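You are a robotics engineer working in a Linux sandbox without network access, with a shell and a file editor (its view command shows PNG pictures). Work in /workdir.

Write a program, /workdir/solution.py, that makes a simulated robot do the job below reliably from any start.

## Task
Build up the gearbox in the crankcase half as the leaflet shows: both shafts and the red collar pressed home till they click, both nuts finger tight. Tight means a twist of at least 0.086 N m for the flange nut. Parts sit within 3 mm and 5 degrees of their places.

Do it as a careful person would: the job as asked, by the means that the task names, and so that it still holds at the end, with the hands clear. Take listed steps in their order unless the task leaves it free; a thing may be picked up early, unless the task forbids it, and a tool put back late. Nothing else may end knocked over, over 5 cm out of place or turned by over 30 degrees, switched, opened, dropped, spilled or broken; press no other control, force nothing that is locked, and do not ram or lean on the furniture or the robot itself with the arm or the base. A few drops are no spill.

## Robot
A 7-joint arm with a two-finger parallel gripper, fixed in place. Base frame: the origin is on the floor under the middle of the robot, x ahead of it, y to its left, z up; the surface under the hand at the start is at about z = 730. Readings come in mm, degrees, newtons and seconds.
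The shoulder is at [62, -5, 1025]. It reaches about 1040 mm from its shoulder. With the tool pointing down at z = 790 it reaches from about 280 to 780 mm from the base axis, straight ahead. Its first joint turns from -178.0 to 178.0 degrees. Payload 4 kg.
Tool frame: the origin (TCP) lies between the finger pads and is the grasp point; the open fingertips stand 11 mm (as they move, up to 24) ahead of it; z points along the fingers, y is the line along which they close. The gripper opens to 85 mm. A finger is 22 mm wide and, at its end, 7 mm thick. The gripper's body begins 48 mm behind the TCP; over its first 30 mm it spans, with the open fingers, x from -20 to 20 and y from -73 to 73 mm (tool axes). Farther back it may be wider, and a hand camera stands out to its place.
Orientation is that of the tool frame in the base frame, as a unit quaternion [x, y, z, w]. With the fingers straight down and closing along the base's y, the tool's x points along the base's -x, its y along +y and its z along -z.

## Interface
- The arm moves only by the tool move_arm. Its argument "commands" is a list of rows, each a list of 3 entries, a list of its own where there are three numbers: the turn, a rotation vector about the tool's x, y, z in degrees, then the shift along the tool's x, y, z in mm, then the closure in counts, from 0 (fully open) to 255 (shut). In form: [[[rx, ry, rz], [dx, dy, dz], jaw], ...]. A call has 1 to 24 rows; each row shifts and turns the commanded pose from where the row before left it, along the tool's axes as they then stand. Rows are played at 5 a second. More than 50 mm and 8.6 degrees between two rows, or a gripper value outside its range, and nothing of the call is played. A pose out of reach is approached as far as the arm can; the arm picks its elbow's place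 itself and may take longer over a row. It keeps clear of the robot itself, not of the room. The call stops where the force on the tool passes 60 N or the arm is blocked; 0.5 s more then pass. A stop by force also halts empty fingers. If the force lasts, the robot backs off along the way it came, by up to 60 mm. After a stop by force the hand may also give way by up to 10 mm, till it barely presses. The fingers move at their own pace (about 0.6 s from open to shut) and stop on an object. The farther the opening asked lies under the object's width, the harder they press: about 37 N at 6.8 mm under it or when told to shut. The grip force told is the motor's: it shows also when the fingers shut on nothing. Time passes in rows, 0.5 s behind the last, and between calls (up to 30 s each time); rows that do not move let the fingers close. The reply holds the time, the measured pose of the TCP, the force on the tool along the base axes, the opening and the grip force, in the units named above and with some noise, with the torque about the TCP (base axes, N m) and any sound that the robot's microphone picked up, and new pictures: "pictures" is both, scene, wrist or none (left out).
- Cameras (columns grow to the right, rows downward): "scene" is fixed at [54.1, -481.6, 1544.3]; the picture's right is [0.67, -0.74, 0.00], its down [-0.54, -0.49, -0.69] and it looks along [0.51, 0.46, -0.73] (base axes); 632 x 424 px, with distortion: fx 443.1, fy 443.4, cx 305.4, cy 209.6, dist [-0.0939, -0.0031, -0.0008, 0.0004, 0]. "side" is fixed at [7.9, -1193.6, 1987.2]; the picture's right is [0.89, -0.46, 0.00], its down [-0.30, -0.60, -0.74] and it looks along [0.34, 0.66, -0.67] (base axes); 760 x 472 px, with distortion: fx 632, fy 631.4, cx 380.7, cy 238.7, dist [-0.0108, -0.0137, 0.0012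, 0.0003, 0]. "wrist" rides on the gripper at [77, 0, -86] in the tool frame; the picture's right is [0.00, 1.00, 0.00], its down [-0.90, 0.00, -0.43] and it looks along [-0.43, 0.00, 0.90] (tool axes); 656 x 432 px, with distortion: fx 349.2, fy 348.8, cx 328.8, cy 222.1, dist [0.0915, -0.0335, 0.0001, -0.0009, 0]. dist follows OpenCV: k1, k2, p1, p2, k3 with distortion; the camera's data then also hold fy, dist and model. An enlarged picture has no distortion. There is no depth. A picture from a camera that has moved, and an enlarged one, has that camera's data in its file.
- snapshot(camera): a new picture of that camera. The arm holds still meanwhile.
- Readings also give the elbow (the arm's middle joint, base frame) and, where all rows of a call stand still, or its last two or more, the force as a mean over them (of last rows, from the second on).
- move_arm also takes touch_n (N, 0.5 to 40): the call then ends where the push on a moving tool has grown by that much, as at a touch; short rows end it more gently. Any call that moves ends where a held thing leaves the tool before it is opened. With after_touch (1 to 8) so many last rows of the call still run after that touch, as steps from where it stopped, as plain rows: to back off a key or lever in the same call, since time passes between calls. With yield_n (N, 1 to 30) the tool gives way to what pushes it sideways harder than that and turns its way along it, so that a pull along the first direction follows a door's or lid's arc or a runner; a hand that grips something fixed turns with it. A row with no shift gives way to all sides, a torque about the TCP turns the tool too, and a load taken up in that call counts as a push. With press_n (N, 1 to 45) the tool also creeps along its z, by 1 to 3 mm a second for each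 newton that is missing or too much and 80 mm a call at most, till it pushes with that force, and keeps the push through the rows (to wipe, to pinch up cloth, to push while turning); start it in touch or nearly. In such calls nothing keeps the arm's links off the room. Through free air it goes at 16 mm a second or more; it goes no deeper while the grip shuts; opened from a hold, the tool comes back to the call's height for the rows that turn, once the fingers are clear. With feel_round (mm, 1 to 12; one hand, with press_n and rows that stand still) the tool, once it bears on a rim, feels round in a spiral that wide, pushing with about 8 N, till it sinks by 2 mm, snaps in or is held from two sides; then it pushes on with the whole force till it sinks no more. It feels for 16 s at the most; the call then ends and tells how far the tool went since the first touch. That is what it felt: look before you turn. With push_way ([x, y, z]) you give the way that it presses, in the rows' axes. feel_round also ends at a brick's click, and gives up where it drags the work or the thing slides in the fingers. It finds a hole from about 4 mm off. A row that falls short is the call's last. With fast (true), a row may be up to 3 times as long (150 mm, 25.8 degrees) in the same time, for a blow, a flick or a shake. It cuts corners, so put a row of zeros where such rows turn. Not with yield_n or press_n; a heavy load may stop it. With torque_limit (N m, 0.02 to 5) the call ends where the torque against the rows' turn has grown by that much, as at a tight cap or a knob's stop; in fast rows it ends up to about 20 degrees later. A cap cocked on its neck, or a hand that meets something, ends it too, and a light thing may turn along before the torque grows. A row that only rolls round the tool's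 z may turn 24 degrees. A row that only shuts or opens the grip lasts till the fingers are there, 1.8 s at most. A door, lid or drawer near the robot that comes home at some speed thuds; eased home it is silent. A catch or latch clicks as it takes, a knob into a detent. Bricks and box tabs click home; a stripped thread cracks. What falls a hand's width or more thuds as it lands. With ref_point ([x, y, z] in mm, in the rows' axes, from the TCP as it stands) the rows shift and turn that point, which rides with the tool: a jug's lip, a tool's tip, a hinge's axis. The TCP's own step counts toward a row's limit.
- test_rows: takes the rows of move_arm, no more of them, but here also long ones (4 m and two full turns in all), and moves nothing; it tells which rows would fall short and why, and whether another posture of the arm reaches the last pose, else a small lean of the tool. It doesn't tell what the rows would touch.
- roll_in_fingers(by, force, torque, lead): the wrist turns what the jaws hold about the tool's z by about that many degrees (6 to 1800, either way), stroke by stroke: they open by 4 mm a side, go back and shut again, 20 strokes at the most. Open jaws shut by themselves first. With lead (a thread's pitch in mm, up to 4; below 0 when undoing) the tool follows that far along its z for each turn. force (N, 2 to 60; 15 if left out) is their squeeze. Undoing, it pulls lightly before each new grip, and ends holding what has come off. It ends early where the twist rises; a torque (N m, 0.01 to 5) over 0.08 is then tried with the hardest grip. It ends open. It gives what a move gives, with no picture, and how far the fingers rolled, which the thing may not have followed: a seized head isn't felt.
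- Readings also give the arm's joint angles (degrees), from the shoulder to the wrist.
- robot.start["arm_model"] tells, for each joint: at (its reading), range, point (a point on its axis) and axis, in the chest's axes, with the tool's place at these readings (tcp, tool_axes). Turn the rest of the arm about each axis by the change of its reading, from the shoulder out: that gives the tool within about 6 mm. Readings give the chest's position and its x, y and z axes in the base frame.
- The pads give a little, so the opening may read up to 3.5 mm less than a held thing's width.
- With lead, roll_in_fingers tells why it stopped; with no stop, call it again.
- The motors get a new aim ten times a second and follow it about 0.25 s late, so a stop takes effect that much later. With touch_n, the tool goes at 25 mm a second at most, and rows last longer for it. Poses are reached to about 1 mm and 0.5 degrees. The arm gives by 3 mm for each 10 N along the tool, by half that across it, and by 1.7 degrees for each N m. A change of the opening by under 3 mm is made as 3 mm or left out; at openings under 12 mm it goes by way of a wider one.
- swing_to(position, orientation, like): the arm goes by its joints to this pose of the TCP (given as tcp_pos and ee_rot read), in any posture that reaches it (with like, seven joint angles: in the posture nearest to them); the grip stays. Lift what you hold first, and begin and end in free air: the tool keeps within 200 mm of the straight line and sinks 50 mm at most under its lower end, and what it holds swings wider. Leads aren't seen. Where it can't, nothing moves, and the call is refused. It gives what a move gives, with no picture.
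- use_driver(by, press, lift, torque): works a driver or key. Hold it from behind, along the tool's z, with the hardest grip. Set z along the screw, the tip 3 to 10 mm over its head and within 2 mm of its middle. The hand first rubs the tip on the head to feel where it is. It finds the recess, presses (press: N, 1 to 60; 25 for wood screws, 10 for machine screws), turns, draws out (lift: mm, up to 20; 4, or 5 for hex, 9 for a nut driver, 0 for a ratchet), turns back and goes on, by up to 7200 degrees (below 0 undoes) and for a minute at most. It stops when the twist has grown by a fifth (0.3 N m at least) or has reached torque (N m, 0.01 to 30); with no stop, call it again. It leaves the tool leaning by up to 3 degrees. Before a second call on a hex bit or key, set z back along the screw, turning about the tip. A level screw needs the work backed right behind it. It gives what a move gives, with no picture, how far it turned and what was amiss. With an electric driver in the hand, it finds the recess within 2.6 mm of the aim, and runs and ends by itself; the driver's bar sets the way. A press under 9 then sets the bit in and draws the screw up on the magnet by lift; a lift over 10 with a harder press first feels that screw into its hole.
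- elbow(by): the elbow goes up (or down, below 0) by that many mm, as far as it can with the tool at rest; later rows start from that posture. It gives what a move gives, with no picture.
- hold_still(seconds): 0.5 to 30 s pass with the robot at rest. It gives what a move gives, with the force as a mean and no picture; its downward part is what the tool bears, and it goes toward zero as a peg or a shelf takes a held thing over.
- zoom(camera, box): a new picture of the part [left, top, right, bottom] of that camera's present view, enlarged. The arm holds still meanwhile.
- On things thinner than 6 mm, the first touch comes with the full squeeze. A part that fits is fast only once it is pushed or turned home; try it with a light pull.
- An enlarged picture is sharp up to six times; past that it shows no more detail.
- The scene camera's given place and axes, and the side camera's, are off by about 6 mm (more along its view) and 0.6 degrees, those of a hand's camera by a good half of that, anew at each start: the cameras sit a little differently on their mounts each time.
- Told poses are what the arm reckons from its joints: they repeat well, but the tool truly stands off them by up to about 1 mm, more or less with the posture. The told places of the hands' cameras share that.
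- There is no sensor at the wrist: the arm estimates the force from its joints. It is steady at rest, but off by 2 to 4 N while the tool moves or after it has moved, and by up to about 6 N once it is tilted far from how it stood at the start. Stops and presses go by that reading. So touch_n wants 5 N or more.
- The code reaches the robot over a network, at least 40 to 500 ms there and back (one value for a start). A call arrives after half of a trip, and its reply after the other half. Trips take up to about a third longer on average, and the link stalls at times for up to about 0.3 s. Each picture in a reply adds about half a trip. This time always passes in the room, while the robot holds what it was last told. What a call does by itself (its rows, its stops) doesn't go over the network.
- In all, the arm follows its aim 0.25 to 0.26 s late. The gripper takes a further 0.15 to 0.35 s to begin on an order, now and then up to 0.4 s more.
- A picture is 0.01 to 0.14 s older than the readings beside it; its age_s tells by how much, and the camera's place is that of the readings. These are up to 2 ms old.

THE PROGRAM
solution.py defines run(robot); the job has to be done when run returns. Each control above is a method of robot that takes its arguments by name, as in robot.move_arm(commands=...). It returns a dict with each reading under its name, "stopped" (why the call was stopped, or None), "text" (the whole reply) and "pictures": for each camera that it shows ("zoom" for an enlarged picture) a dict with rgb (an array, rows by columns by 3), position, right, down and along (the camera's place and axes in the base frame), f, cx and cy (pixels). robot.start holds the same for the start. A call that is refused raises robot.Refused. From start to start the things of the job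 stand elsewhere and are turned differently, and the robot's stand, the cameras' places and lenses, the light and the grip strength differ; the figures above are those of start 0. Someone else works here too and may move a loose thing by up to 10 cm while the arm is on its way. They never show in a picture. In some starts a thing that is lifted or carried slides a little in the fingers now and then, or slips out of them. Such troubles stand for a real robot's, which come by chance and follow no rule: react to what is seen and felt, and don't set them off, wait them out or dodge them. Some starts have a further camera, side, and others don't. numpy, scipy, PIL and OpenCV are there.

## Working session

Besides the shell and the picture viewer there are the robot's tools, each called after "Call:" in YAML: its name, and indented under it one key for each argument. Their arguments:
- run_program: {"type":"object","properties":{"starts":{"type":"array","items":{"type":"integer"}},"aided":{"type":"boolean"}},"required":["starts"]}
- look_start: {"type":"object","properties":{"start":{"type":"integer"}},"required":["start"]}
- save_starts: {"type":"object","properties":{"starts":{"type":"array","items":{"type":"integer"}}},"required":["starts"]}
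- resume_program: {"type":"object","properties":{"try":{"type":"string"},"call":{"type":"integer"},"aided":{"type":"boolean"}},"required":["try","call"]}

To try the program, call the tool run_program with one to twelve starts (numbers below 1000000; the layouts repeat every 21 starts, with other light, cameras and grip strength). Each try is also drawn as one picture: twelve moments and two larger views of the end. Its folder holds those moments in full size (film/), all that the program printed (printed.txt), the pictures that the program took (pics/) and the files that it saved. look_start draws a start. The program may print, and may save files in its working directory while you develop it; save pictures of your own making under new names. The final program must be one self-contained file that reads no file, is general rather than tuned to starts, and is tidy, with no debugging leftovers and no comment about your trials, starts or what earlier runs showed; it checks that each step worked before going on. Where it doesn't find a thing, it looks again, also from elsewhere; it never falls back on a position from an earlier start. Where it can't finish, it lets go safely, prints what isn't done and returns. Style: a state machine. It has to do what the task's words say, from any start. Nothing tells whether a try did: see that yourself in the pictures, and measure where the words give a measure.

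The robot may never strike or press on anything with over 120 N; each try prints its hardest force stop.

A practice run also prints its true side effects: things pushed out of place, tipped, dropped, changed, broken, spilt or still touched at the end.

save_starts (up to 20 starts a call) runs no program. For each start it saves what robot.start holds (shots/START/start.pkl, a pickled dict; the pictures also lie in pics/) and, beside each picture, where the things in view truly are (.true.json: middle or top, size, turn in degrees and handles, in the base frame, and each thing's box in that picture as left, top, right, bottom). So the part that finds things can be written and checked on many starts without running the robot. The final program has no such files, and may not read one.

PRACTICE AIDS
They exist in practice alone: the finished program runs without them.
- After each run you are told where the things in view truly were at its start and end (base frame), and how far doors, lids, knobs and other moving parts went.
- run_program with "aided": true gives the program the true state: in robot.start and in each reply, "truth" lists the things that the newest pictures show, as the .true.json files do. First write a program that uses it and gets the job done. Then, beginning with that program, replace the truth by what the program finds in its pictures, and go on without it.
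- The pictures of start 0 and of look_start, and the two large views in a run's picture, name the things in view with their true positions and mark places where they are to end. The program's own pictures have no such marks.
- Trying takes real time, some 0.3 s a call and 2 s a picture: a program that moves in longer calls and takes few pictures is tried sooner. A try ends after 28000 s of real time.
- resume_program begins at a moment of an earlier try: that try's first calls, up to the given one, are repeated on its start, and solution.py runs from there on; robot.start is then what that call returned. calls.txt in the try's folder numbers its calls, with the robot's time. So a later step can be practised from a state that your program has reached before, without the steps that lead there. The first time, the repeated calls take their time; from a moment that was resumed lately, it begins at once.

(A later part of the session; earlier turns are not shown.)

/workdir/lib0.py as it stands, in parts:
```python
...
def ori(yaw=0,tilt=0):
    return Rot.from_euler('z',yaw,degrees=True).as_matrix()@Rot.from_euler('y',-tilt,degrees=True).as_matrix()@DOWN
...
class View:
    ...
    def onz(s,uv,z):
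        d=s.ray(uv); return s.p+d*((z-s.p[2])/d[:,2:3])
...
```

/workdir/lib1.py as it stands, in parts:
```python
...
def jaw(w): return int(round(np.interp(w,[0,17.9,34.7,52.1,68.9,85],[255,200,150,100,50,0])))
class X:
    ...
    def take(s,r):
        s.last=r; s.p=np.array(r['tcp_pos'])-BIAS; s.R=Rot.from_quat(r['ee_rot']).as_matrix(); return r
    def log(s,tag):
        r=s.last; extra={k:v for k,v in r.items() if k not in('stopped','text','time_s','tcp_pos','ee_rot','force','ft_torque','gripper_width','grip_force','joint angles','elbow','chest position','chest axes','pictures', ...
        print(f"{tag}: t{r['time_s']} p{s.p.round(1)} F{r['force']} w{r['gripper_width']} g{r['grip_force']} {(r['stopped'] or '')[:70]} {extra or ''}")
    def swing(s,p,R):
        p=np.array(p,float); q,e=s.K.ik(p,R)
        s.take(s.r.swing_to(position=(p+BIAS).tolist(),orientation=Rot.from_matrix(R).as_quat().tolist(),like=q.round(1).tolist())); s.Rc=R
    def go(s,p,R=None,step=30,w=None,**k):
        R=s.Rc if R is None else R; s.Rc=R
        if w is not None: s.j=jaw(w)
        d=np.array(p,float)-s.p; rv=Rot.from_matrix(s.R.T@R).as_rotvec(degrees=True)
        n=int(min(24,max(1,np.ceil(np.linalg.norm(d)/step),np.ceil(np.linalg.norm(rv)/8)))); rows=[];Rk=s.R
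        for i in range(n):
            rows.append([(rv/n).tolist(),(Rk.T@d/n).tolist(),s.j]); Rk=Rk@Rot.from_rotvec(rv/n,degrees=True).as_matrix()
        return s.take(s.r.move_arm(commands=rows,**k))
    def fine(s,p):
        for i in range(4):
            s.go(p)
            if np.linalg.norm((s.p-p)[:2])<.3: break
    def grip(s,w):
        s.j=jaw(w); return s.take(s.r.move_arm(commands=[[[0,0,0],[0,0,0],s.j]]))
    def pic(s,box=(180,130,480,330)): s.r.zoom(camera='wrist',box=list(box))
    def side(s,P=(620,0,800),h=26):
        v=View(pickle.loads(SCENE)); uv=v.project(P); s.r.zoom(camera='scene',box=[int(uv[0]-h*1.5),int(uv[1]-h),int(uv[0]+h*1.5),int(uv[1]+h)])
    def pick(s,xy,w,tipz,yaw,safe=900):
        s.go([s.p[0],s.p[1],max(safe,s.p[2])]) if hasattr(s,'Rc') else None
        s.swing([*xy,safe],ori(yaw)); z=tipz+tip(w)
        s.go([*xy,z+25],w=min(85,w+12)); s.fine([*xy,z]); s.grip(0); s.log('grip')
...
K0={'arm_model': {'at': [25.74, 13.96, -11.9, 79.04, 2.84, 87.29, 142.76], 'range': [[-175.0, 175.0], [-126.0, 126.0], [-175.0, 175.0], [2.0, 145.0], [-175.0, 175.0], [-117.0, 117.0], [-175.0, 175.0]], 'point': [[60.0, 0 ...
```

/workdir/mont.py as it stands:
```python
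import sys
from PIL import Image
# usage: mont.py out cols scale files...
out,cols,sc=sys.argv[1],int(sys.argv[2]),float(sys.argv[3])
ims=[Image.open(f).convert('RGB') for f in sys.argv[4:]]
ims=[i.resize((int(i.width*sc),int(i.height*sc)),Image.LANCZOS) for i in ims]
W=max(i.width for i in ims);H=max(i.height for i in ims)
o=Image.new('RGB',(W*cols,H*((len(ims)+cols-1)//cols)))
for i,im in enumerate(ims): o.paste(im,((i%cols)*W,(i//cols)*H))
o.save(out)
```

View /workdir/my/a.png

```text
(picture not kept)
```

```bash
cd /workdir; tail -16 runs/007_start0/calls.txt
```

```text
337 473.2 s move_arm
338 474.0 s move_arm
339 474.1 s zoom
340 475.8 s move_arm
341 475.9 s zoom
342 476.9 s move_arm
343 476.9 s zoom
344 478.6 s move_arm
345 478.7 s zoom
346 483.0 s swing_to
347 484.6 s move_arm
348 486.4 s move_arm
349 487.9 s move_arm
350 489.4 s move_arm
351 490.6 s move_arm
352 490.7 s zoom
```

```bash
cd /workdir && cat lib0.py lib1.py > solution.py; cat >> solution.py <<'E'
def run(robot):
    robot.start.update(robot.hold_still(seconds=.5))
    x=X(robot,K0); x.Rc=x.R; x.j=255; D=np.array([620.7,-20.66]); B=np.array([620.6,21.35]); S1=np.array([620.5,83.2]); S2=np.array([620.9,-82.7])
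    def put(n,src,w,dst,top,seat,tipz=731.5,lim=0,yaw=-90,safe=910):
        x.pick(src,w,tipz,yaw,safe=safe); z0=x.p[2]; x.go([*src,safe]); x.pic((200,190,460,363))
        x.swing([*dst,safe],ori(-90)); x.fine([*dst,z0-730+top+4]); x.log('hover '+n)
        x.go([*dst,max(z0-730+top-16,z0-730+seat+1)],step=1.5,touch_n=6); x.log('thread'); print('   bottom',x.p[2]-z0+730)
        if x.last['stopped'] and n=='x':
            x.side(); x.pic((200,190,460,363))
            x.take(robot.move_arm(commands=[[[0,0,0],[0,0,0],255]]*3,press_n=8,feel_round=3)); x.log('feel')
        if not x.last['stopped']: x.go([*dst,max(z0-730+seat-4,lim)],step=3,touch_n=6); x.log('lower'); print('   bottom',x.p[2]-z0+730)
        return z0
    def leave(w): x.grip(w+8); x.log('open'); x.go([*x.p[:2],910]); x.side(h=22,P=(620,0,825))
    R=x.R; p=np.array([784.1,104.6,755.6]); q=p+[-385,130,0]
    x.swing(q+[0,0,150],R); x.go(q+[0,0,12]); x.go(q-[0,0,4],step=2,touch_n=6); x.log('down'); x.grip(58); x.go(q+[0,0,120]); x.go(q+[0,-60,120],ori(-90))
    v=View(robot.zoom(camera='wrist',box=[180,0,480,200])['pictures']['zoom']); cal=np.array([-2.78,-3.899,5.94,-.165,-.003,-.428])
    v.p=v.p+v.R@cal[:3]; v.R=v.R@Rot.from_rotvec(cal[3:],degrees=True).as_matrix()
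    f=v.rgb.astype(float); n,lab,st,ce=cv2.connectedComponentsWithStats((f[...,0]-f[...,1]>45).astype(np.uint8)); C=[]
    for k in np.argsort(-st[1:,4])[:2]+1:
        ys,xs=np.nonzero(lab==k); P=v.onz(np.c_[xs,ys],740)[:,:2]; s=np.linalg.lstsq(np.c_[2*P,np.ones(len(P))],(P**2).sum(1),rcond=None)[0]; C.append(s[:2]); print(s[:2],np.sqrt(s[2]+s[:2]@s[:2]))
    u=C[1]-C[0]; yaw=np.degrees(np.arctan2(u[1],u[0]))-180; c=(C[0]+C[1])/2
    x.pick(c,46,731.5,yaw,safe=915); z0=x.p[2]; x.go([*c,915]); robot.snapshot(camera='wrist'); m=(B+D)/2
    x.swing([*m,915],ori(-89.87)); x.fine([*m,z0-730+864]); x.side(h=26,P=(620,0,825))
    for z in (846,836,816):
        x.go([*m,z0-730+z],step=1.5,touch_n=6); x.log('bridge'); print('   bottom',x.p[2]-z0+730); x.side(h=26,P=(620,0,825))
        if x.last['stopped'] and x.p[2]-z0+730>822:
            x.take(robot.move_arm(commands=[[[0,0,0],[0,0,0],255]]*3,press_n=8,feel_round=3)); x.log('feel'); print('   bottom',x.p[2]-z0+730); break
    leave(46)
    put('seal',(373.1,-107.1),30,D,860,830); x.take(robot.move_arm(commands=[[[0,0,0],[0,0,0],255]]*4,press_n=10)); x.log('press'); leave(30)
    for src,dst,yaw in (((506.2,341.7),S1,-105),((743.1,-36.1),S2,-180)):
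        z0=put('nut',src,13,dst,844,830,tipz=734,yaw=yaw); x.side(h=14,P=(*dst,845)); x.pic((230,220,430,353))
        for k in range(5):
            x.take(robot.roll_in_fingers(by=1800,force=15,torque=.12,lead=1.25)); x.log('roll'); print(x.last['text'][-400:]); print('   bottom',x.p[2]-z0+730); x.side(h=14,P=(*dst,845))
            if x.last['stopped'] : break
        x.j=jaw(22); leave(16)
E
```

```text
(no output)
```

Call:
resume_program:
  try: "007_start0"
  call: 345

```text
start 0: the program ran to its end; ended at 946 s after 105 calls; force stops 0; side effects: none; picture: runs/008_start0/film.png
truly, at the start (base frame, mm): crankcase half middle [620.0, 0.0, 787.0], turned -90.0 degrees; red ringed bright gear middle [574.0, -148.0, 736.0], turned 20.0 degrees; red ringed dark gear middle [476.0, 64.0, 736.0], turned -113.0 degrees; yellow ringed bright gear middle [580.0, 262.0, 736.0], turned 174.0 degrees; yellow ringed dark gear middle [611.0, -270.0, 736.0], turned -172.0 degrees; green ringed bright gear middle [661.0, -169.0, 736.0], turned -49.0 degrees; green ringed dark gear middle [461.0, -79.0, 736.0], turned -156.0 degrees; blue ringed bright gear middle [836.0, 261.0, 736.0], turned -37.0 degrees; blue ringed dark gear middle [469.0, -369.0, 736.0], turned 51.0 degrees; small bronze spacer middle [345.0, -211.0, 735.0], turned -144.0 degrees; large bronze spacer middle [626.0, 350.0, 735.0], turned 157.0 degrees; distance tube middle [563.0, 205.0, 757.0], turned -36.0 degrees; distance tube middle [539.0, -351.0, 757.0], turned -66.0 degrees; bearing bridge middle [786.0, 103.0, 735.0], turned -89.0 degrees; black oil seal middle [372.0, -107.0, 734.0], turned 80.0 degrees; front sprocket middle [796.0, -303.0, 735.0], turned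 4.0 degrees
truly, at the end (base frame, mm): crankcase half middle [620.0, 0.0, 787.0], turned -90.0 degrees; red ringed bright gear middle [620.0, 21.0, 768.0], turned 14.0 degrees; red ringed dark gear middle [620.0, -21.0, 768.0], turned -110.0 degrees; yellow ringed bright gear middle [620.0, 21.0, 780.0], turned 175.0 degrees; yellow ringed dark gear middle [620.0, -21.0, 780.0], turned -169.0 degrees; green ringed bright gear middle [620.0, 21.0, 792.0], turned -46.0 degrees; green ringed dark gear middle [620.0, -21.0, 792.0], turned -156.0 degrees; blue ringed bright gear middle [620.0, 21.0, 804.0], turned -37.0 degrees; blue ringed dark gear middle [621.0, -21.0, 804.0], turned 51.0 degrees; small bronze spacer middle [620.0, 21.0, 815.0], turned -144.0 degrees; large bronze spacer middle [620.0, -21.0, 815.0], turned 157.0 degrees; distance tube middle [620.0, 83.0, 793.0], turned 53.0 degrees; distance tube middle [620.0, -83.0, 793.0], turned -67.0 degrees; bearing bridge middle [620.0, 0.0, 826.0], turned -90.0 degrees; black oil seal middle [620.0, -21.0, 835.0], turned 79.0 degrees; front sprocket middle [502.0, -152.0, 735.0], turned 7.0 degrees
ip_force: 0.1
joint angles: [13.1, 44.7, 9.2, 75.7, -7.8, 60.5, -41.9]
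elbow: [350.0, 61.9, 1323.0]
chest position: [-0.0, -0.2, 1024.7]
chest axes: [[1.0, 0.0, 0.0], [0.0, 1.0, 0.0], [0.0, 0.0, 1.0]]
fingers rolled: 271.0
strokes: 4
stopped: the twist at the wrist rose to the torque asked for
   bottom 828.1
open: t741.7 p[620.6  83.6 856.1] F[-0.1, -0.5, -1.0] w24.1 g0.0  
grip: t757.3 p[743.  -35.7 758.8] F[-1.1, -0.5, 0.3] w12.9 g37.3  
hover nut: t766.6 p[620.8 -82.6 876.4] F[0.1, -0.7, 0.2] w12.9 g36.6  
thread: t768.8 p[621.  -83.1 866.9] F[0.8, 0.1, 1.7] w12.9 g36.5 stopped in row 8: the force on the tool changed by as much as was aske {'stopped in row 8': "the force on the tool changed by as much as was asked; the commanded pose now lies on the row's line, as far along as the tool got"}
   bottom 838.1
roll: t832.6 p[620.6 -82.6 862.7] F[-1.2, 1.4, 1.2] w19.9 g0.1  {'fingers rolled': 1010.0, 'strokes': 6}
, -82.0, 862.8]
ee_rot: [0.182, 0.983, 0.001, 0.003]
force: [-1.2, 1.4, 1.2]
mean force: [-1.43, 1.7, 0.43]
ft_torque: [-0.16, -0.16, -0.08]
gripper_width: 19.9
grip_force: 0.1
joint angles: [16.3, 50.7, 49.2, 77.3, -39.1, 69.0, -165.0]
elbow: [377.9, 84.8, 1287.1]
chest position: [-0.0, -0.2, 1024.7]
chest axes: [[1.0, 0.0, 0.0], [0.0, 1.0, 0.0], [0.0, 0.0, 1.0]]
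fingers rolled: 1010.0
strokes: 6
   bottom 833.9
roll: t902.9 p[621.4 -82.4 858.9] F[0.7, 0.8, 1.1] w21.3 g0.0  {'fingers rolled': 900.0, 'strokes': 6}
0.7, -81.8, 859.0]
ee_rot: [0.182, 0.983, -0.001, 0.002]
force: [0.7, 0.8, 1.1]
mean force: [0.68, 0.81, 1.06]
ft_torque: [-0.01, 0.19, 0.04]
gripper_width: 21.3
grip_force: 0.0
joint angles: [16.0, 50.8, 48.1, 77.3, -38.2, 68.2, -165.7]
elbow: [378.0, 83.0, 1286.8]
chest position: [-0.0, -0.2, 1024.7]
chest axes: [[1.0, 0.0, 0.0], [0.0, 1.0, 0.0], [0.0, 0.0, 1.0]]
fingers rolled: 900.0
strokes: 6
   bottom 830.1
roll: t940.1 p[621.5 -82.6 858.2] F[0.8, 0.1, 0.0] w21.3 g0.1 the twist at the wrist rose to the torque asked for {'fingers rolled': 245.0, 'strokes': 4}
orce: [0.8, 0.1, 0.0]
mean force: [0.86, 0.13, 0.03]
ft_torque: [0.04, 0.13, 0.01]
gripper_width: 21.3
grip_force: 0.1
joint angles: [-3.5, 44.5, 9.2, 75.8, -7.3, 60.3, -27.7]
elbow: [355.0, -23.0, 1324.1]
chest position: [-0.0, -0.2, 1024.7]
chest axes: [[1.0, 0.0, 0.0], [0.0, 1.0, 0.0], [0.0, 0.0, 1.0]]
fingers rolled: 245.0
strokes: 4
stopped: the twist at the wrist rose to the torque asked for
   bottom 829.4
open: t941.6 p[621.6 -82.6 858.2] F[0.8, 0.2, 0.0] w24.1 g0.1
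```

```bash
cd /workdir; R=$(ls -d runs/* | tail -1); grep -v -E "^(chest|elbow|joint a|ft_t)" $R/printed.txt | cut -c1-330; python3 mont.py my/a.png 6 0.5 $R/pics/*zoom.png
```

```text
down: t488.1 p[399.5 234.5 755.8] F[1.0, 0.8, -3.0] w46.5 g37.2 stopped in row 8: the force on the tool changed by as much as was aske {'stopped in row 8': "the force on the tool changed by as much as was asked; the commanded pose now lies on the row's line, as far along as the tool got"}
[402.19611175 213.02446683] 13.261103275947443
[401.19851502 255.00708099] 10.443836227085855
grip: t501.0 p[402.3 234.2 752.9] F[-1.6, 1.6, 1.0] w45.9 g36.8  
bridge: t512.1 p[6.205e+02 4.000e-01 8.690e+02] F[-0.1, 2.2, -1.7] w45.9 g36.7  
   bottom 846.1
bridge: t514.2 p[6.207e+02 2.000e-01 8.598e+02] F[0.7, 2.4, -1.4] w45.9 g36.2  
   bottom 836.9
bridge: t517.7 p[6.207e+02 4.000e-01 8.437e+02] F[0.7, 3.8, -0.6] w45.9 g37.0 stopped in row 14: the force on the tool changed by as much as was ask {'stopped in row 14': "the force on the tool changed by as much as was asked; the commanded pose now lies on the row's line, as far along as the tool got"}
   bottom 820.8
open: t519.0 p[ 6.200e+02 -1.000e-01  8.438e+02] F[0.7, 1.3, 1.3] w53.5 g0.0  
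grip: t530.3 p[ 373.6 -107.6  754.8] F[-0.2, 1.0, 0.0] w29.7 g36.7  
hover seal: t538.4 p[620.  -20.7 888.6] F[-1.0, 0.0, 0.1] w29.7 g36.3  
thread: t541.7 p[620.5 -20.6 869.1] F[1.8, -1.2, 1.2] w29.7 g36.6  
   bottom 844.3000000000001
lower: t544.0 p[620.5 -21.  855.3] F[0.7, -1.4, 1.2] w29.7 g36.8 stopped in row 7: the force on the tool changed by as much as was aske {'stopped in row 7': "the force on the tool changed by as much as was asked; the commanded pose now lies on the row's line, as far along as the tool got"}
   bottom 830.5
press: t545.4 p[620.6 -21.  855.2] F[-2.6, -1.3, 10.5] w29.7 g36.9  
open: t547.0 p[620.5 -20.9 855.2] F[0.3, -1.3, 0.7] w38.4 g0.0  
grip: t558.4 p[506.5 341.2 758. ] F[1.0, 1.1, 0.0] w12.9 g37.3  
hover nut: t566.7 p[620.4  83.4 876.4] F[1.4, 0.6, 0.3] w12.9 g36.7  
thread: t569.0 p[620.5  82.6 866.4] F[0.7, 0.2, 0.7] w12.9 g36.9 stopped in row 8: the force on the tool changed by as much as was aske {'stopped in row 8': "the force on the tool changed by as much as was asked; the commanded pose now lies on the row's line, as far along as the tool got"}
   bottom 838.4
roll: t632.9 p[620.6  83.6 861.6] F[-0.1, 0.0, 0.4] w21.3 g0.1  {'fingers rolled': 1000.0, 'strokes': 6}
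84.2, 861.7]
ee_rot: [0.084, 0.996, -0.003, -0.002]
force: [-0.1, 0.0, 0.4]
mean force: [0.02, -0.13, 0.41]
gripper_width: 21.3
grip_force: 0.1
fingers rolled: 1000.0
strokes: 6
   bottom 833.6
roll: t703.3 p[620.2  83.6 856.9] F[-0.6, 0.3, -0.6] w21.3 g0.1  {'fingers rolled': 890.0, 'strokes': 6}
9.5, 84.2, 857.0]
ee_rot: [-0.003, 1.0, 0.0, 0.001]
force: [-0.6, 0.3, -0.6]
mean force: [-0.56, 0.27, -0.67]
gripper_width: 21.3
grip_force: 0.1
fingers rolled: 890.0
strokes: 6
   bottom 828.9
roll: t740.3 p[620.6  83.6 856.1] F[-0.1, -0.6, -0.9] w21.3 g0.1 the twist at the wrist rose to the torque asked for {'fingers rolled': 271.0, 'strokes': 4}
[-0.1, -0.6, -0.9]
mean force: [-0.18, -0.53, -0.75]
gripper_width: 21.3
grip_force: 0.1
fingers rolled: 271.0
strokes: 4
stopped: the twist at the wrist rose to the torque asked for
   bottom 828.1
open: t741.7 p[620.6  83.6 856.1] F[-0.1, -0.5, -1.0] w24.1 g0.0  
grip: t757.3 p[743.  -35.7 758.8] F[-1.1, -0.5, 0.3] w12.9 g37.3  
hover nut: t766.6 p[620.8 -82.6 876.4] F[0.1, -0.7, 0.2] w12.9 g36.6  
thread: t768.8 p[621.  -83.1 866.9] F[0.8, 0.1, 1.7] w12.9 g36.5 stopped in row 8: the force on the tool changed by as much as was aske {'stopped in row 8': "the force on the tool changed by as much as was asked; the commanded pose now lies on the row's line, as far along as the tool got"}
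   bottom 838.1
roll: t832.6 p[620.6 -82.6 862.7] F[-1.2, 1.4, 1.2] w19.9 g0.1  {'fingers rolled': 1010.0, 'strokes': 6}
, -82.0, 862.8]
ee_rot: [0.182, 0.983, 0.001, 0.003]
force: [-1.2, 1.4, 1.2]
mean force: [-1.43, 1.7, 0.43]
gripper_width: 19.9
grip_force: 0.1
fingers rolled: 1010.0
strokes: 6
   bottom 833.9
roll: t902.9 p[621.4 -82.4 858.9] F[0.7, 0.8, 1.1] w21.3 g0.0  {'fingers rolled': 900.0, 'strokes': 6}
0.7, -81.8, 859.0]
ee_rot: [0.182, 0.983, -0.001, 0.002]
force: [0.7, 0.8, 1.1]
mean force: [0.68, 0.81, 1.06]
gripper_width: 21.3
grip_force: 0.0
fingers rolled: 900.0
strokes: 6
   bottom 830.1
roll: t940.1 p[621.5 -82.6 858.2] F[0.8, 0.1, 0.0] w21.3 g0.1 the twist at the wrist rose to the torque asked for {'fingers rolled': 245.0, 'strokes': 4}
orce: [0.8, 0.1, 0.0]
mean force: [0.86, 0.13, 0.03]
gripper_width: 21.3
grip_force: 0.1
fingers rolled: 245.0
strokes: 4
stopped: the twist at the wrist rose to the torque asked for
   bottom 829.4
open: t941.6 p[621.6 -82.6 858.2] F[0.8, 0.2, 0.0] w24.1 g0.1  
```

View /workdir/my/a.png

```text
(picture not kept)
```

```bash
cd /workdir; for r in runs/00[4-8]*; do echo $r; stat -c '%y %n' $r/solution.py $r/printed.txt $r/film.png; ls -l --time-style=full-iso $r/pics | awk 'NR==2||NR==8{print $7,$9}END{print $7,$9}'; done; stat -c %y solution.py; tail -3 runs/008_start0/calls.txt
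cat lib0.py lib1.py > solution.py; cat >> solution.py <<'E'
def run(robot):
    robot.start.update(robot.hold_still(seconds=.5)); t0=time.time()
    x=X(robot,K0); x.Rc=x.R; x.j=jaw(24); D=np.array([620.7,-20.66]); B=np.array([620.6,21.35]); S1=np.array([620.5,83.2]); S2=np.array([620.9,-82.7])
    def put(n,src,w,dst,top,seat,tipz=731.5,lim=0,yaw=-90,safe=910):
        x.pick(src,w,tipz,yaw,safe=safe); z0=x.p[2]; x.go([*src,safe]); x.pic((200,190,460,363))
        x.swing([*dst,safe],ori(-90)); x.fine([*dst,z0-730+top+4]); x.log('hover '+n)
        x.go([*dst,z0-730+seat-4],step=1.5,touch_n=6); x.log('thread'); print('   bottom',x.p[2]-z0+730)
        if x.last['stopped'] and x.p[2]-z0+730>857:
            x.take(robot.move_arm(commands=[[[0,0,0],[0,0,0],255]]*3,press_n=8,feel_round=3)); x.log('feel'); print('   bottom',x.p[2]-z0+730)
        return z0
    def leave(w): x.grip(w+8); x.log('open'); x.go([*x.p[:2],910]); x.side(h=22,P=(620,0,835))
    # twist against angle on a tightened nut
    x.go([*S2,858.5]); x.grip(0); x.log('regrip'); print(x.last['ft_torque'],time.time()-t0)
    for k in range(8):
        x.take(robot.move_arm(commands=[[[0,0,1.5],[0,0,0],255],[[0,0,0],[0,0,0],255]])); print('fw',x.last['joint angles'][6],x.last['ft_torque'],x.last['gripper_width'],x.last.get('heard'))
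    x.pic((250,230,410,337))
    for k in range(8):
        x.take(robot.move_arm(commands=[[[0,0,-3],[0,0,0],255],[[0,0,0],[0,0,0],255]])); print('bw',x.last['joint angles'][6],x.last['ft_torque'],x.last['gripper_width'],x.last.get('heard'))
    x.pic((250,230,410,337))
    x.take(robot.move_arm(commands=[[[0,0,2],[0,0,0],255]]*24,torque_limit=.2)); x.log('limit'); print(x.last['joint angles'][6],x.last['ft_torque'])
    x.pic((250,230,410,337)); x.Rc=x.R
    leave(16); print(time.time()-t0)
    put('sprocket',(502.4,-151.5),58,D,860,838); leave(58); print(time.time()-t0)
    z0=put('collar',(450.5,99.4),25,D,860,848); x.side(h=22,P=(620,0,835))
    for f in (8,14,20,26):
        x.take(robot.move_arm(commands=[[[0,0,0],[0,0,0],255]]*6,press_n=f)); x.log('press %d'%f); print('   bottom',x.p[2]-z0+730)
        if 'heard' in x.last: break
    leave(25); print(time.time()-t0)
    x.go([620,-80,930]); robot.snapshot(camera='wrist'); x.pic((200,0,460,173))
E
```

```text
runs/004_start0
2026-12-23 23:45:08.972862383 +0000 runs/004_start0/solution.py
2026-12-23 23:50:37.917061199 +0000 runs/004_start0/printed.txt
1970-01-01 00:00:00.000000000 +0000 runs/004_start0/film.png
00:00:00.000000000 000_scene.json
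00:00:00.000000000 003_wrist.json
00:00:00.000000000 247_zoom.png
runs/005_start0
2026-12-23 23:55:31.651011407 +0000 runs/005_start0/solution.py
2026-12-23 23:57:11.449077797 +0000 runs/005_start0/printed.txt
1970-01-01 00:00:00.000000000 +0000 runs/005_start0/film.png
00:00:00.000000000 000_scene.json
00:00:00.000000000 052_zoom.json
00:00:00.000000000 065_zoom.png
runs/006_start0
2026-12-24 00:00:15.637974520 +0000 runs/006_start0/solution.py
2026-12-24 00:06:51.725102272 +0000 runs/006_start0/printed.txt
1970-01-01 00:00:00.000000000 +0000 runs/006_start0/film.png
00:00:00.000000000 000_scene.json
00:00:00.000000000 006_zoom.json
00:00:00.000000000 205_zoom.png
runs/007_start0
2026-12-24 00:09:56.883336579 +0000 runs/007_start0/solution.py
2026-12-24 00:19:11.065133457 +0000 runs/007_start0/printed.txt
1970-01-01 00:00:00.000000000 +0000 runs/007_start0/film.png
00:00:00.000000000 214_zoom.json
00:00:00.000000000 234_zoom.json
00:00:00.000000000 397_zoom.png
runs/008_start0
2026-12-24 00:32:07.591578805 +0000 runs/008_start0/solution.py
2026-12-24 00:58:37.485233268 +0000 runs/008_start0/printed.txt
1970-01-01 00:00:00.000000000 +0000 runs/008_start0/film.png
00:00:00.000000000 392_zoom.json
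00:00:00.000000000 417_zoom.json
00:00:00.000000000 505_zoom.png
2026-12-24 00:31:47.997165383 +0000
448 941.6 s move_arm
449 945.6 s move_arm
450 945.7 s zoom
```

Call:
resume_program:
  try: "008_start0"
  call: 449

```text
start 0: the program ran to its end; ended at 1030 s after 72 calls; force stops 0; side effects: none; picture: runs/009_start0/film.png
truly, at the start (base frame, mm): crankcase half middle [620.0, 0.0, 787.0], turned -90.0 degrees; red ringed bright gear middle [574.0, -148.0, 736.0], turned 20.0 degrees; red ringed dark gear middle [476.0, 64.0, 736.0], turned -113.0 degrees; yellow ringed bright gear middle [580.0, 262.0, 736.0], turned 174.0 degrees; yellow ringed dark gear middle [611.0, -270.0, 736.0], turned -172.0 degrees; green ringed bright gear middle [661.0, -169.0, 736.0], turned -49.0 degrees; green ringed dark gear middle [461.0, -79.0, 736.0], turned -156.0 degrees; blue ringed bright gear middle [836.0, 261.0, 736.0], turned -37.0 degrees; blue ringed dark gear middle [469.0, -369.0, 736.0], turned 51.0 degrees; small bronze spacer middle [345.0, -211.0, 735.0], turned -144.0 degrees; large bronze spacer middle [626.0, 350.0, 735.0], turned 157.0 degrees; distance tube middle [563.0, 205.0, 757.0], turned -36.0 degrees; distance tube middle [539.0, -351.0, 757.0], turned -66.0 degrees; bearing bridge middle [786.0, 103.0, 735.0], turned -89.0 degrees; black oil seal middle [372.0, -107.0, 734.0], turned 80.0 degrees; front sprocket middle [796.0, -303.0, 735.0], turned 4.0 degrees
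truly, at the end (base frame, mm): crankcase half middle [620.0, 0.0, 787.0], turned -90.0 degrees; red ringed dark gear middle [620.0, -21.0, 768.0], turned -110.0 degrees; yellow ringed dark gear middle [620.0, -22.0, 780.0], turned -169.0 degrees; green ringed bright gear middle [620.0, 21.0, 792.0], turned -46.0 degrees; green ringed dark gear middle [620.0, -21.0, 792.0], turned -156.0 degrees; blue ringed bright gear middle [620.0, 21.0, 804.0], turned -37.0 degrees; blue ringed dark gear middle [620.0, -21.0, 804.0], turned 51.0 degrees; small bronze spacer middle [620.0, 21.0, 815.0], turned -144.0 degrees; large bronze spacer middle [620.0, -21.0, 815.0], turned 157.0 degrees; distance tube middle [620.0, 82.0, 793.0], turned 53.0 degrees; distance tube middle [620.0, -83.0, 793.0], turned -67.0 degrees; bearing bridge middle [620.0, -1.0, 826.0], turned -90.0 degrees; black oil seal middle [620.0, -21.0, 835.0], turned 79.0 degrees; front sprocket middle [620.0, -21.0, 844.0], turned 7.0 degrees; bright input shaft middle [620.0, 21.0, 790.0], turned -90.0 degrees; dark output shaft middle [620.0, -21.0, 803.0], turned -90.0 degrees
[1.5, -0.7, 1.0] w14.0 g37.0  
[0.13, -0.09, -0.15] 3.290722608566284
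fw 84.0 [0.08, 0.17, -0.23] 14.0 None
fw 82.9 [0.02, 0.14, -0.2] 14.0 None
fw 81.6 [0.1, -0.08, -0.18] 13.7 None
fw 80.0 [0.05, -0.02, -0.21] 13.2 None
fw 78.8 [0.09, -0.15, -0.2] 13.2 None
fw 77.8 [0.1, -0.11, -0.06] 12.9 None
fw 76.5 [-0.03, -0.16, -0.05] 12.9 None
fw 75.4 [-0.06, 0.02, -0.06] 12.9 None
bw 77.6 [-0.08, -0.04, -0.19] 12.9 None
bw 79.9 [-0.24, -0.08, -0.13] 12.9 None
bw 82.5 [-0.25, -0.15, -0.08] 12.9 None
bw 85.1 [0.02, -0.11, -0.06] 12.9 None
bw 87.6 [0.05, -0.01, -0.03] 12.9 None
bw 90.3 [-0.01, -0.11, -0.1] 12.9 None
bw 92.9 [0.03, -0.04, -0.17] 12.9 None
bw 95.4 [-0.09, -0.17, -0.01] 12.9 None
limit: t971.9 p[620.7 -82.9 859. ] F[0.3, 1.4, 1.3] w13.2 g36.6 stopped in row 19: the torque grew by the amount asked; the commanded  {'stopped in row 19': 'the torque grew by the amount asked; the commanded pose is now the measured one'}
65.1 [-0.2, 0.17, -0.01]
open: t973.3 p[620.7 -82.9 859. ] F[0.1, 1.3, 1.3] w24.4 g0.1  
90.37111902236938
grip: t984.5 p[ 502.3 -151.7  750.7] F[-0.2, 1.2, 1.1] w58.5 g36.0  
hover sprocket: t991.3 p[620.6 -20.8 884.6] F[-0.2, 1.9, -1.4] w58.5 g36.5  
thread: t995.9 p[620.6 -20.7 859.6] F[0.3, 0.9, 1.6] w58.5 g36.5 stopped in row 20: the force on the tool changed by as much as was ask {'stopped in row 20': "the force on the tool changed by as much as was asked; the commanded pose now lies on the row's line, as far along as the tool got"}
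   bottom 838.9000000000001
open: t997.1 p[620.6 -20.7 859.6] F[0.4, 0.9, 1.6] w65.2 g0.0  
116.07665848731995
grip: t1007.2 p[450.5  99.9 755.1] F[0.4, -0.2, 2.5] w24.9 g36.5  
hover collar: t1014.7 p[621.  -20.6 889.7] F[0.8, 0.5, -0.8] w24.9 g36.1  
thread: t1017.8 p[621.2 -20.7 875.4] F[-0.1, 1.1, 1.8] w24.9 g36.4 stopped in row 13: the force on the tool changed by as much as was ask {'stopped in row 13': "the force on the tool changed by as much as was asked; the commanded pose now lies on the row's line, as far along as the tool got"}
   bottom 850.3
press 8: t1019.8 p[621.3 -20.7 875.2] F[-2.3, 0.8, 7.4] w24.9 g37.0  
   bottom 850.0999999999999
press 14: t1021.5 p[621.4 -20.6 875. ] F[-4.5, 1.0, 13.6] w24.9 g36.8  
   bottom 849.9
press 20: t1023.3 p[621.4 -20.2 872.4] F[-6.7, 1.0, 19.5] w24.9 g36.5  
   bottom 847.3
press 26: t1025.1 p[621.5 -20.2 872.2] F[-9.0, 0.8, 27.0] w24.9 g36.9  
   bottom 847.0999999999999
open: t1027.2 p[621.4 -20.1 872.4] F[-0.9, 0.3, 1.1] w33.9 g0.1  
173.71817636489868
```

```bash
cd /workdir; R=$(ls -d runs/* | tail -1); grep -v -E "^(chest|elbow|joint a|ft_t)" $R/printed.txt | cut -c1-150; python3 mont.py my/a.png 4 0.55 $R/pics/*zoom.png
```

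```text
regrip: t948.9 p[620.7 -82.4 859.1] F[1.5, -0.7, 1.0] w14.0 g37.0  
[0.13, -0.09, -0.15] 3.290722608566284
fw 84.0 [0.08, 0.17, -0.23] 14.0 None
fw 82.9 [0.02, 0.14, -0.2] 14.0 None
fw 81.6 [0.1, -0.08, -0.18] 13.7 None
fw 80.0 [0.05, -0.02, -0.21] 13.2 None
fw 78.8 [0.09, -0.15, -0.2] 13.2 None
fw 77.8 [0.1, -0.11, -0.06] 12.9 None
fw 76.5 [-0.03, -0.16, -0.05] 12.9 None
fw 75.4 [-0.06, 0.02, -0.06] 12.9 None
bw 77.6 [-0.08, -0.04, -0.19] 12.9 None
bw 79.9 [-0.24, -0.08, -0.13] 12.9 None
bw 82.5 [-0.25, -0.15, -0.08] 12.9 None
bw 85.1 [0.02, -0.11, -0.06] 12.9 None
bw 87.6 [0.05, -0.01, -0.03] 12.9 None
bw 90.3 [-0.01, -0.11, -0.1] 12.9 None
bw 92.9 [0.03, -0.04, -0.17] 12.9 None
bw 95.4 [-0.09, -0.17, -0.01] 12.9 None
limit: t971.9 p[620.7 -82.9 859. ] F[0.3, 1.4, 1.3] w13.2 g36.6 stopped in row 19: the torque grew by the amount asked; the commanded  {'stopped in ro
65.1 [-0.2, 0.17, -0.01]
open: t973.3 p[620.7 -82.9 859. ] F[0.1, 1.3, 1.3] w24.4 g0.1  
90.37111902236938
grip: t984.5 p[ 502.3 -151.7  750.7] F[-0.2, 1.2, 1.1] w58.5 g36.0  
hover sprocket: t991.3 p[620.6 -20.8 884.6] F[-0.2, 1.9, -1.4] w58.5 g36.5  
thread: t995.9 p[620.6 -20.7 859.6] F[0.3, 0.9, 1.6] w58.5 g36.5 stopped in row 20: the force on the tool changed by as much as was ask {'stopped in r
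   bottom 838.9000000000001
open: t997.1 p[620.6 -20.7 859.6] F[0.4, 0.9, 1.6] w65.2 g0.0  
116.07665848731995
grip: t1007.2 p[450.5  99.9 755.1] F[0.4, -0.2, 2.5] w24.9 g36.5  
hover collar: t1014.7 p[621.  -20.6 889.7] F[0.8, 0.5, -0.8] w24.9 g36.1  
thread: t1017.8 p[621.2 -20.7 875.4] F[-0.1, 1.1, 1.8] w24.9 g36.4 stopped in row 13: the force on the tool changed by as much as was ask {'stopped in
   bottom 850.3
press 8: t1019.8 p[621.3 -20.7 875.2] F[-2.3, 0.8, 7.4] w24.9 g37.0  
   bottom 850.0999999999999
press 14: t1021.5 p[621.4 -20.6 875. ] F[-4.5, 1.0, 13.6] w24.9 g36.8  
   bottom 849.9
press 20: t1023.3 p[621.4 -20.2 872.4] F[-6.7, 1.0, 19.5] w24.9 g36.5  
   bottom 847.3
press 26: t1025.1 p[621.5 -20.2 872.2] F[-9.0, 0.8, 27.0] w24.9 g36.9  
   bottom 847.0999999999999
open: t1027.2 p[621.4 -20.1 872.4] F[-0.9, 0.3, 1.1] w33.9 g0.1  
173.71817636489868
```

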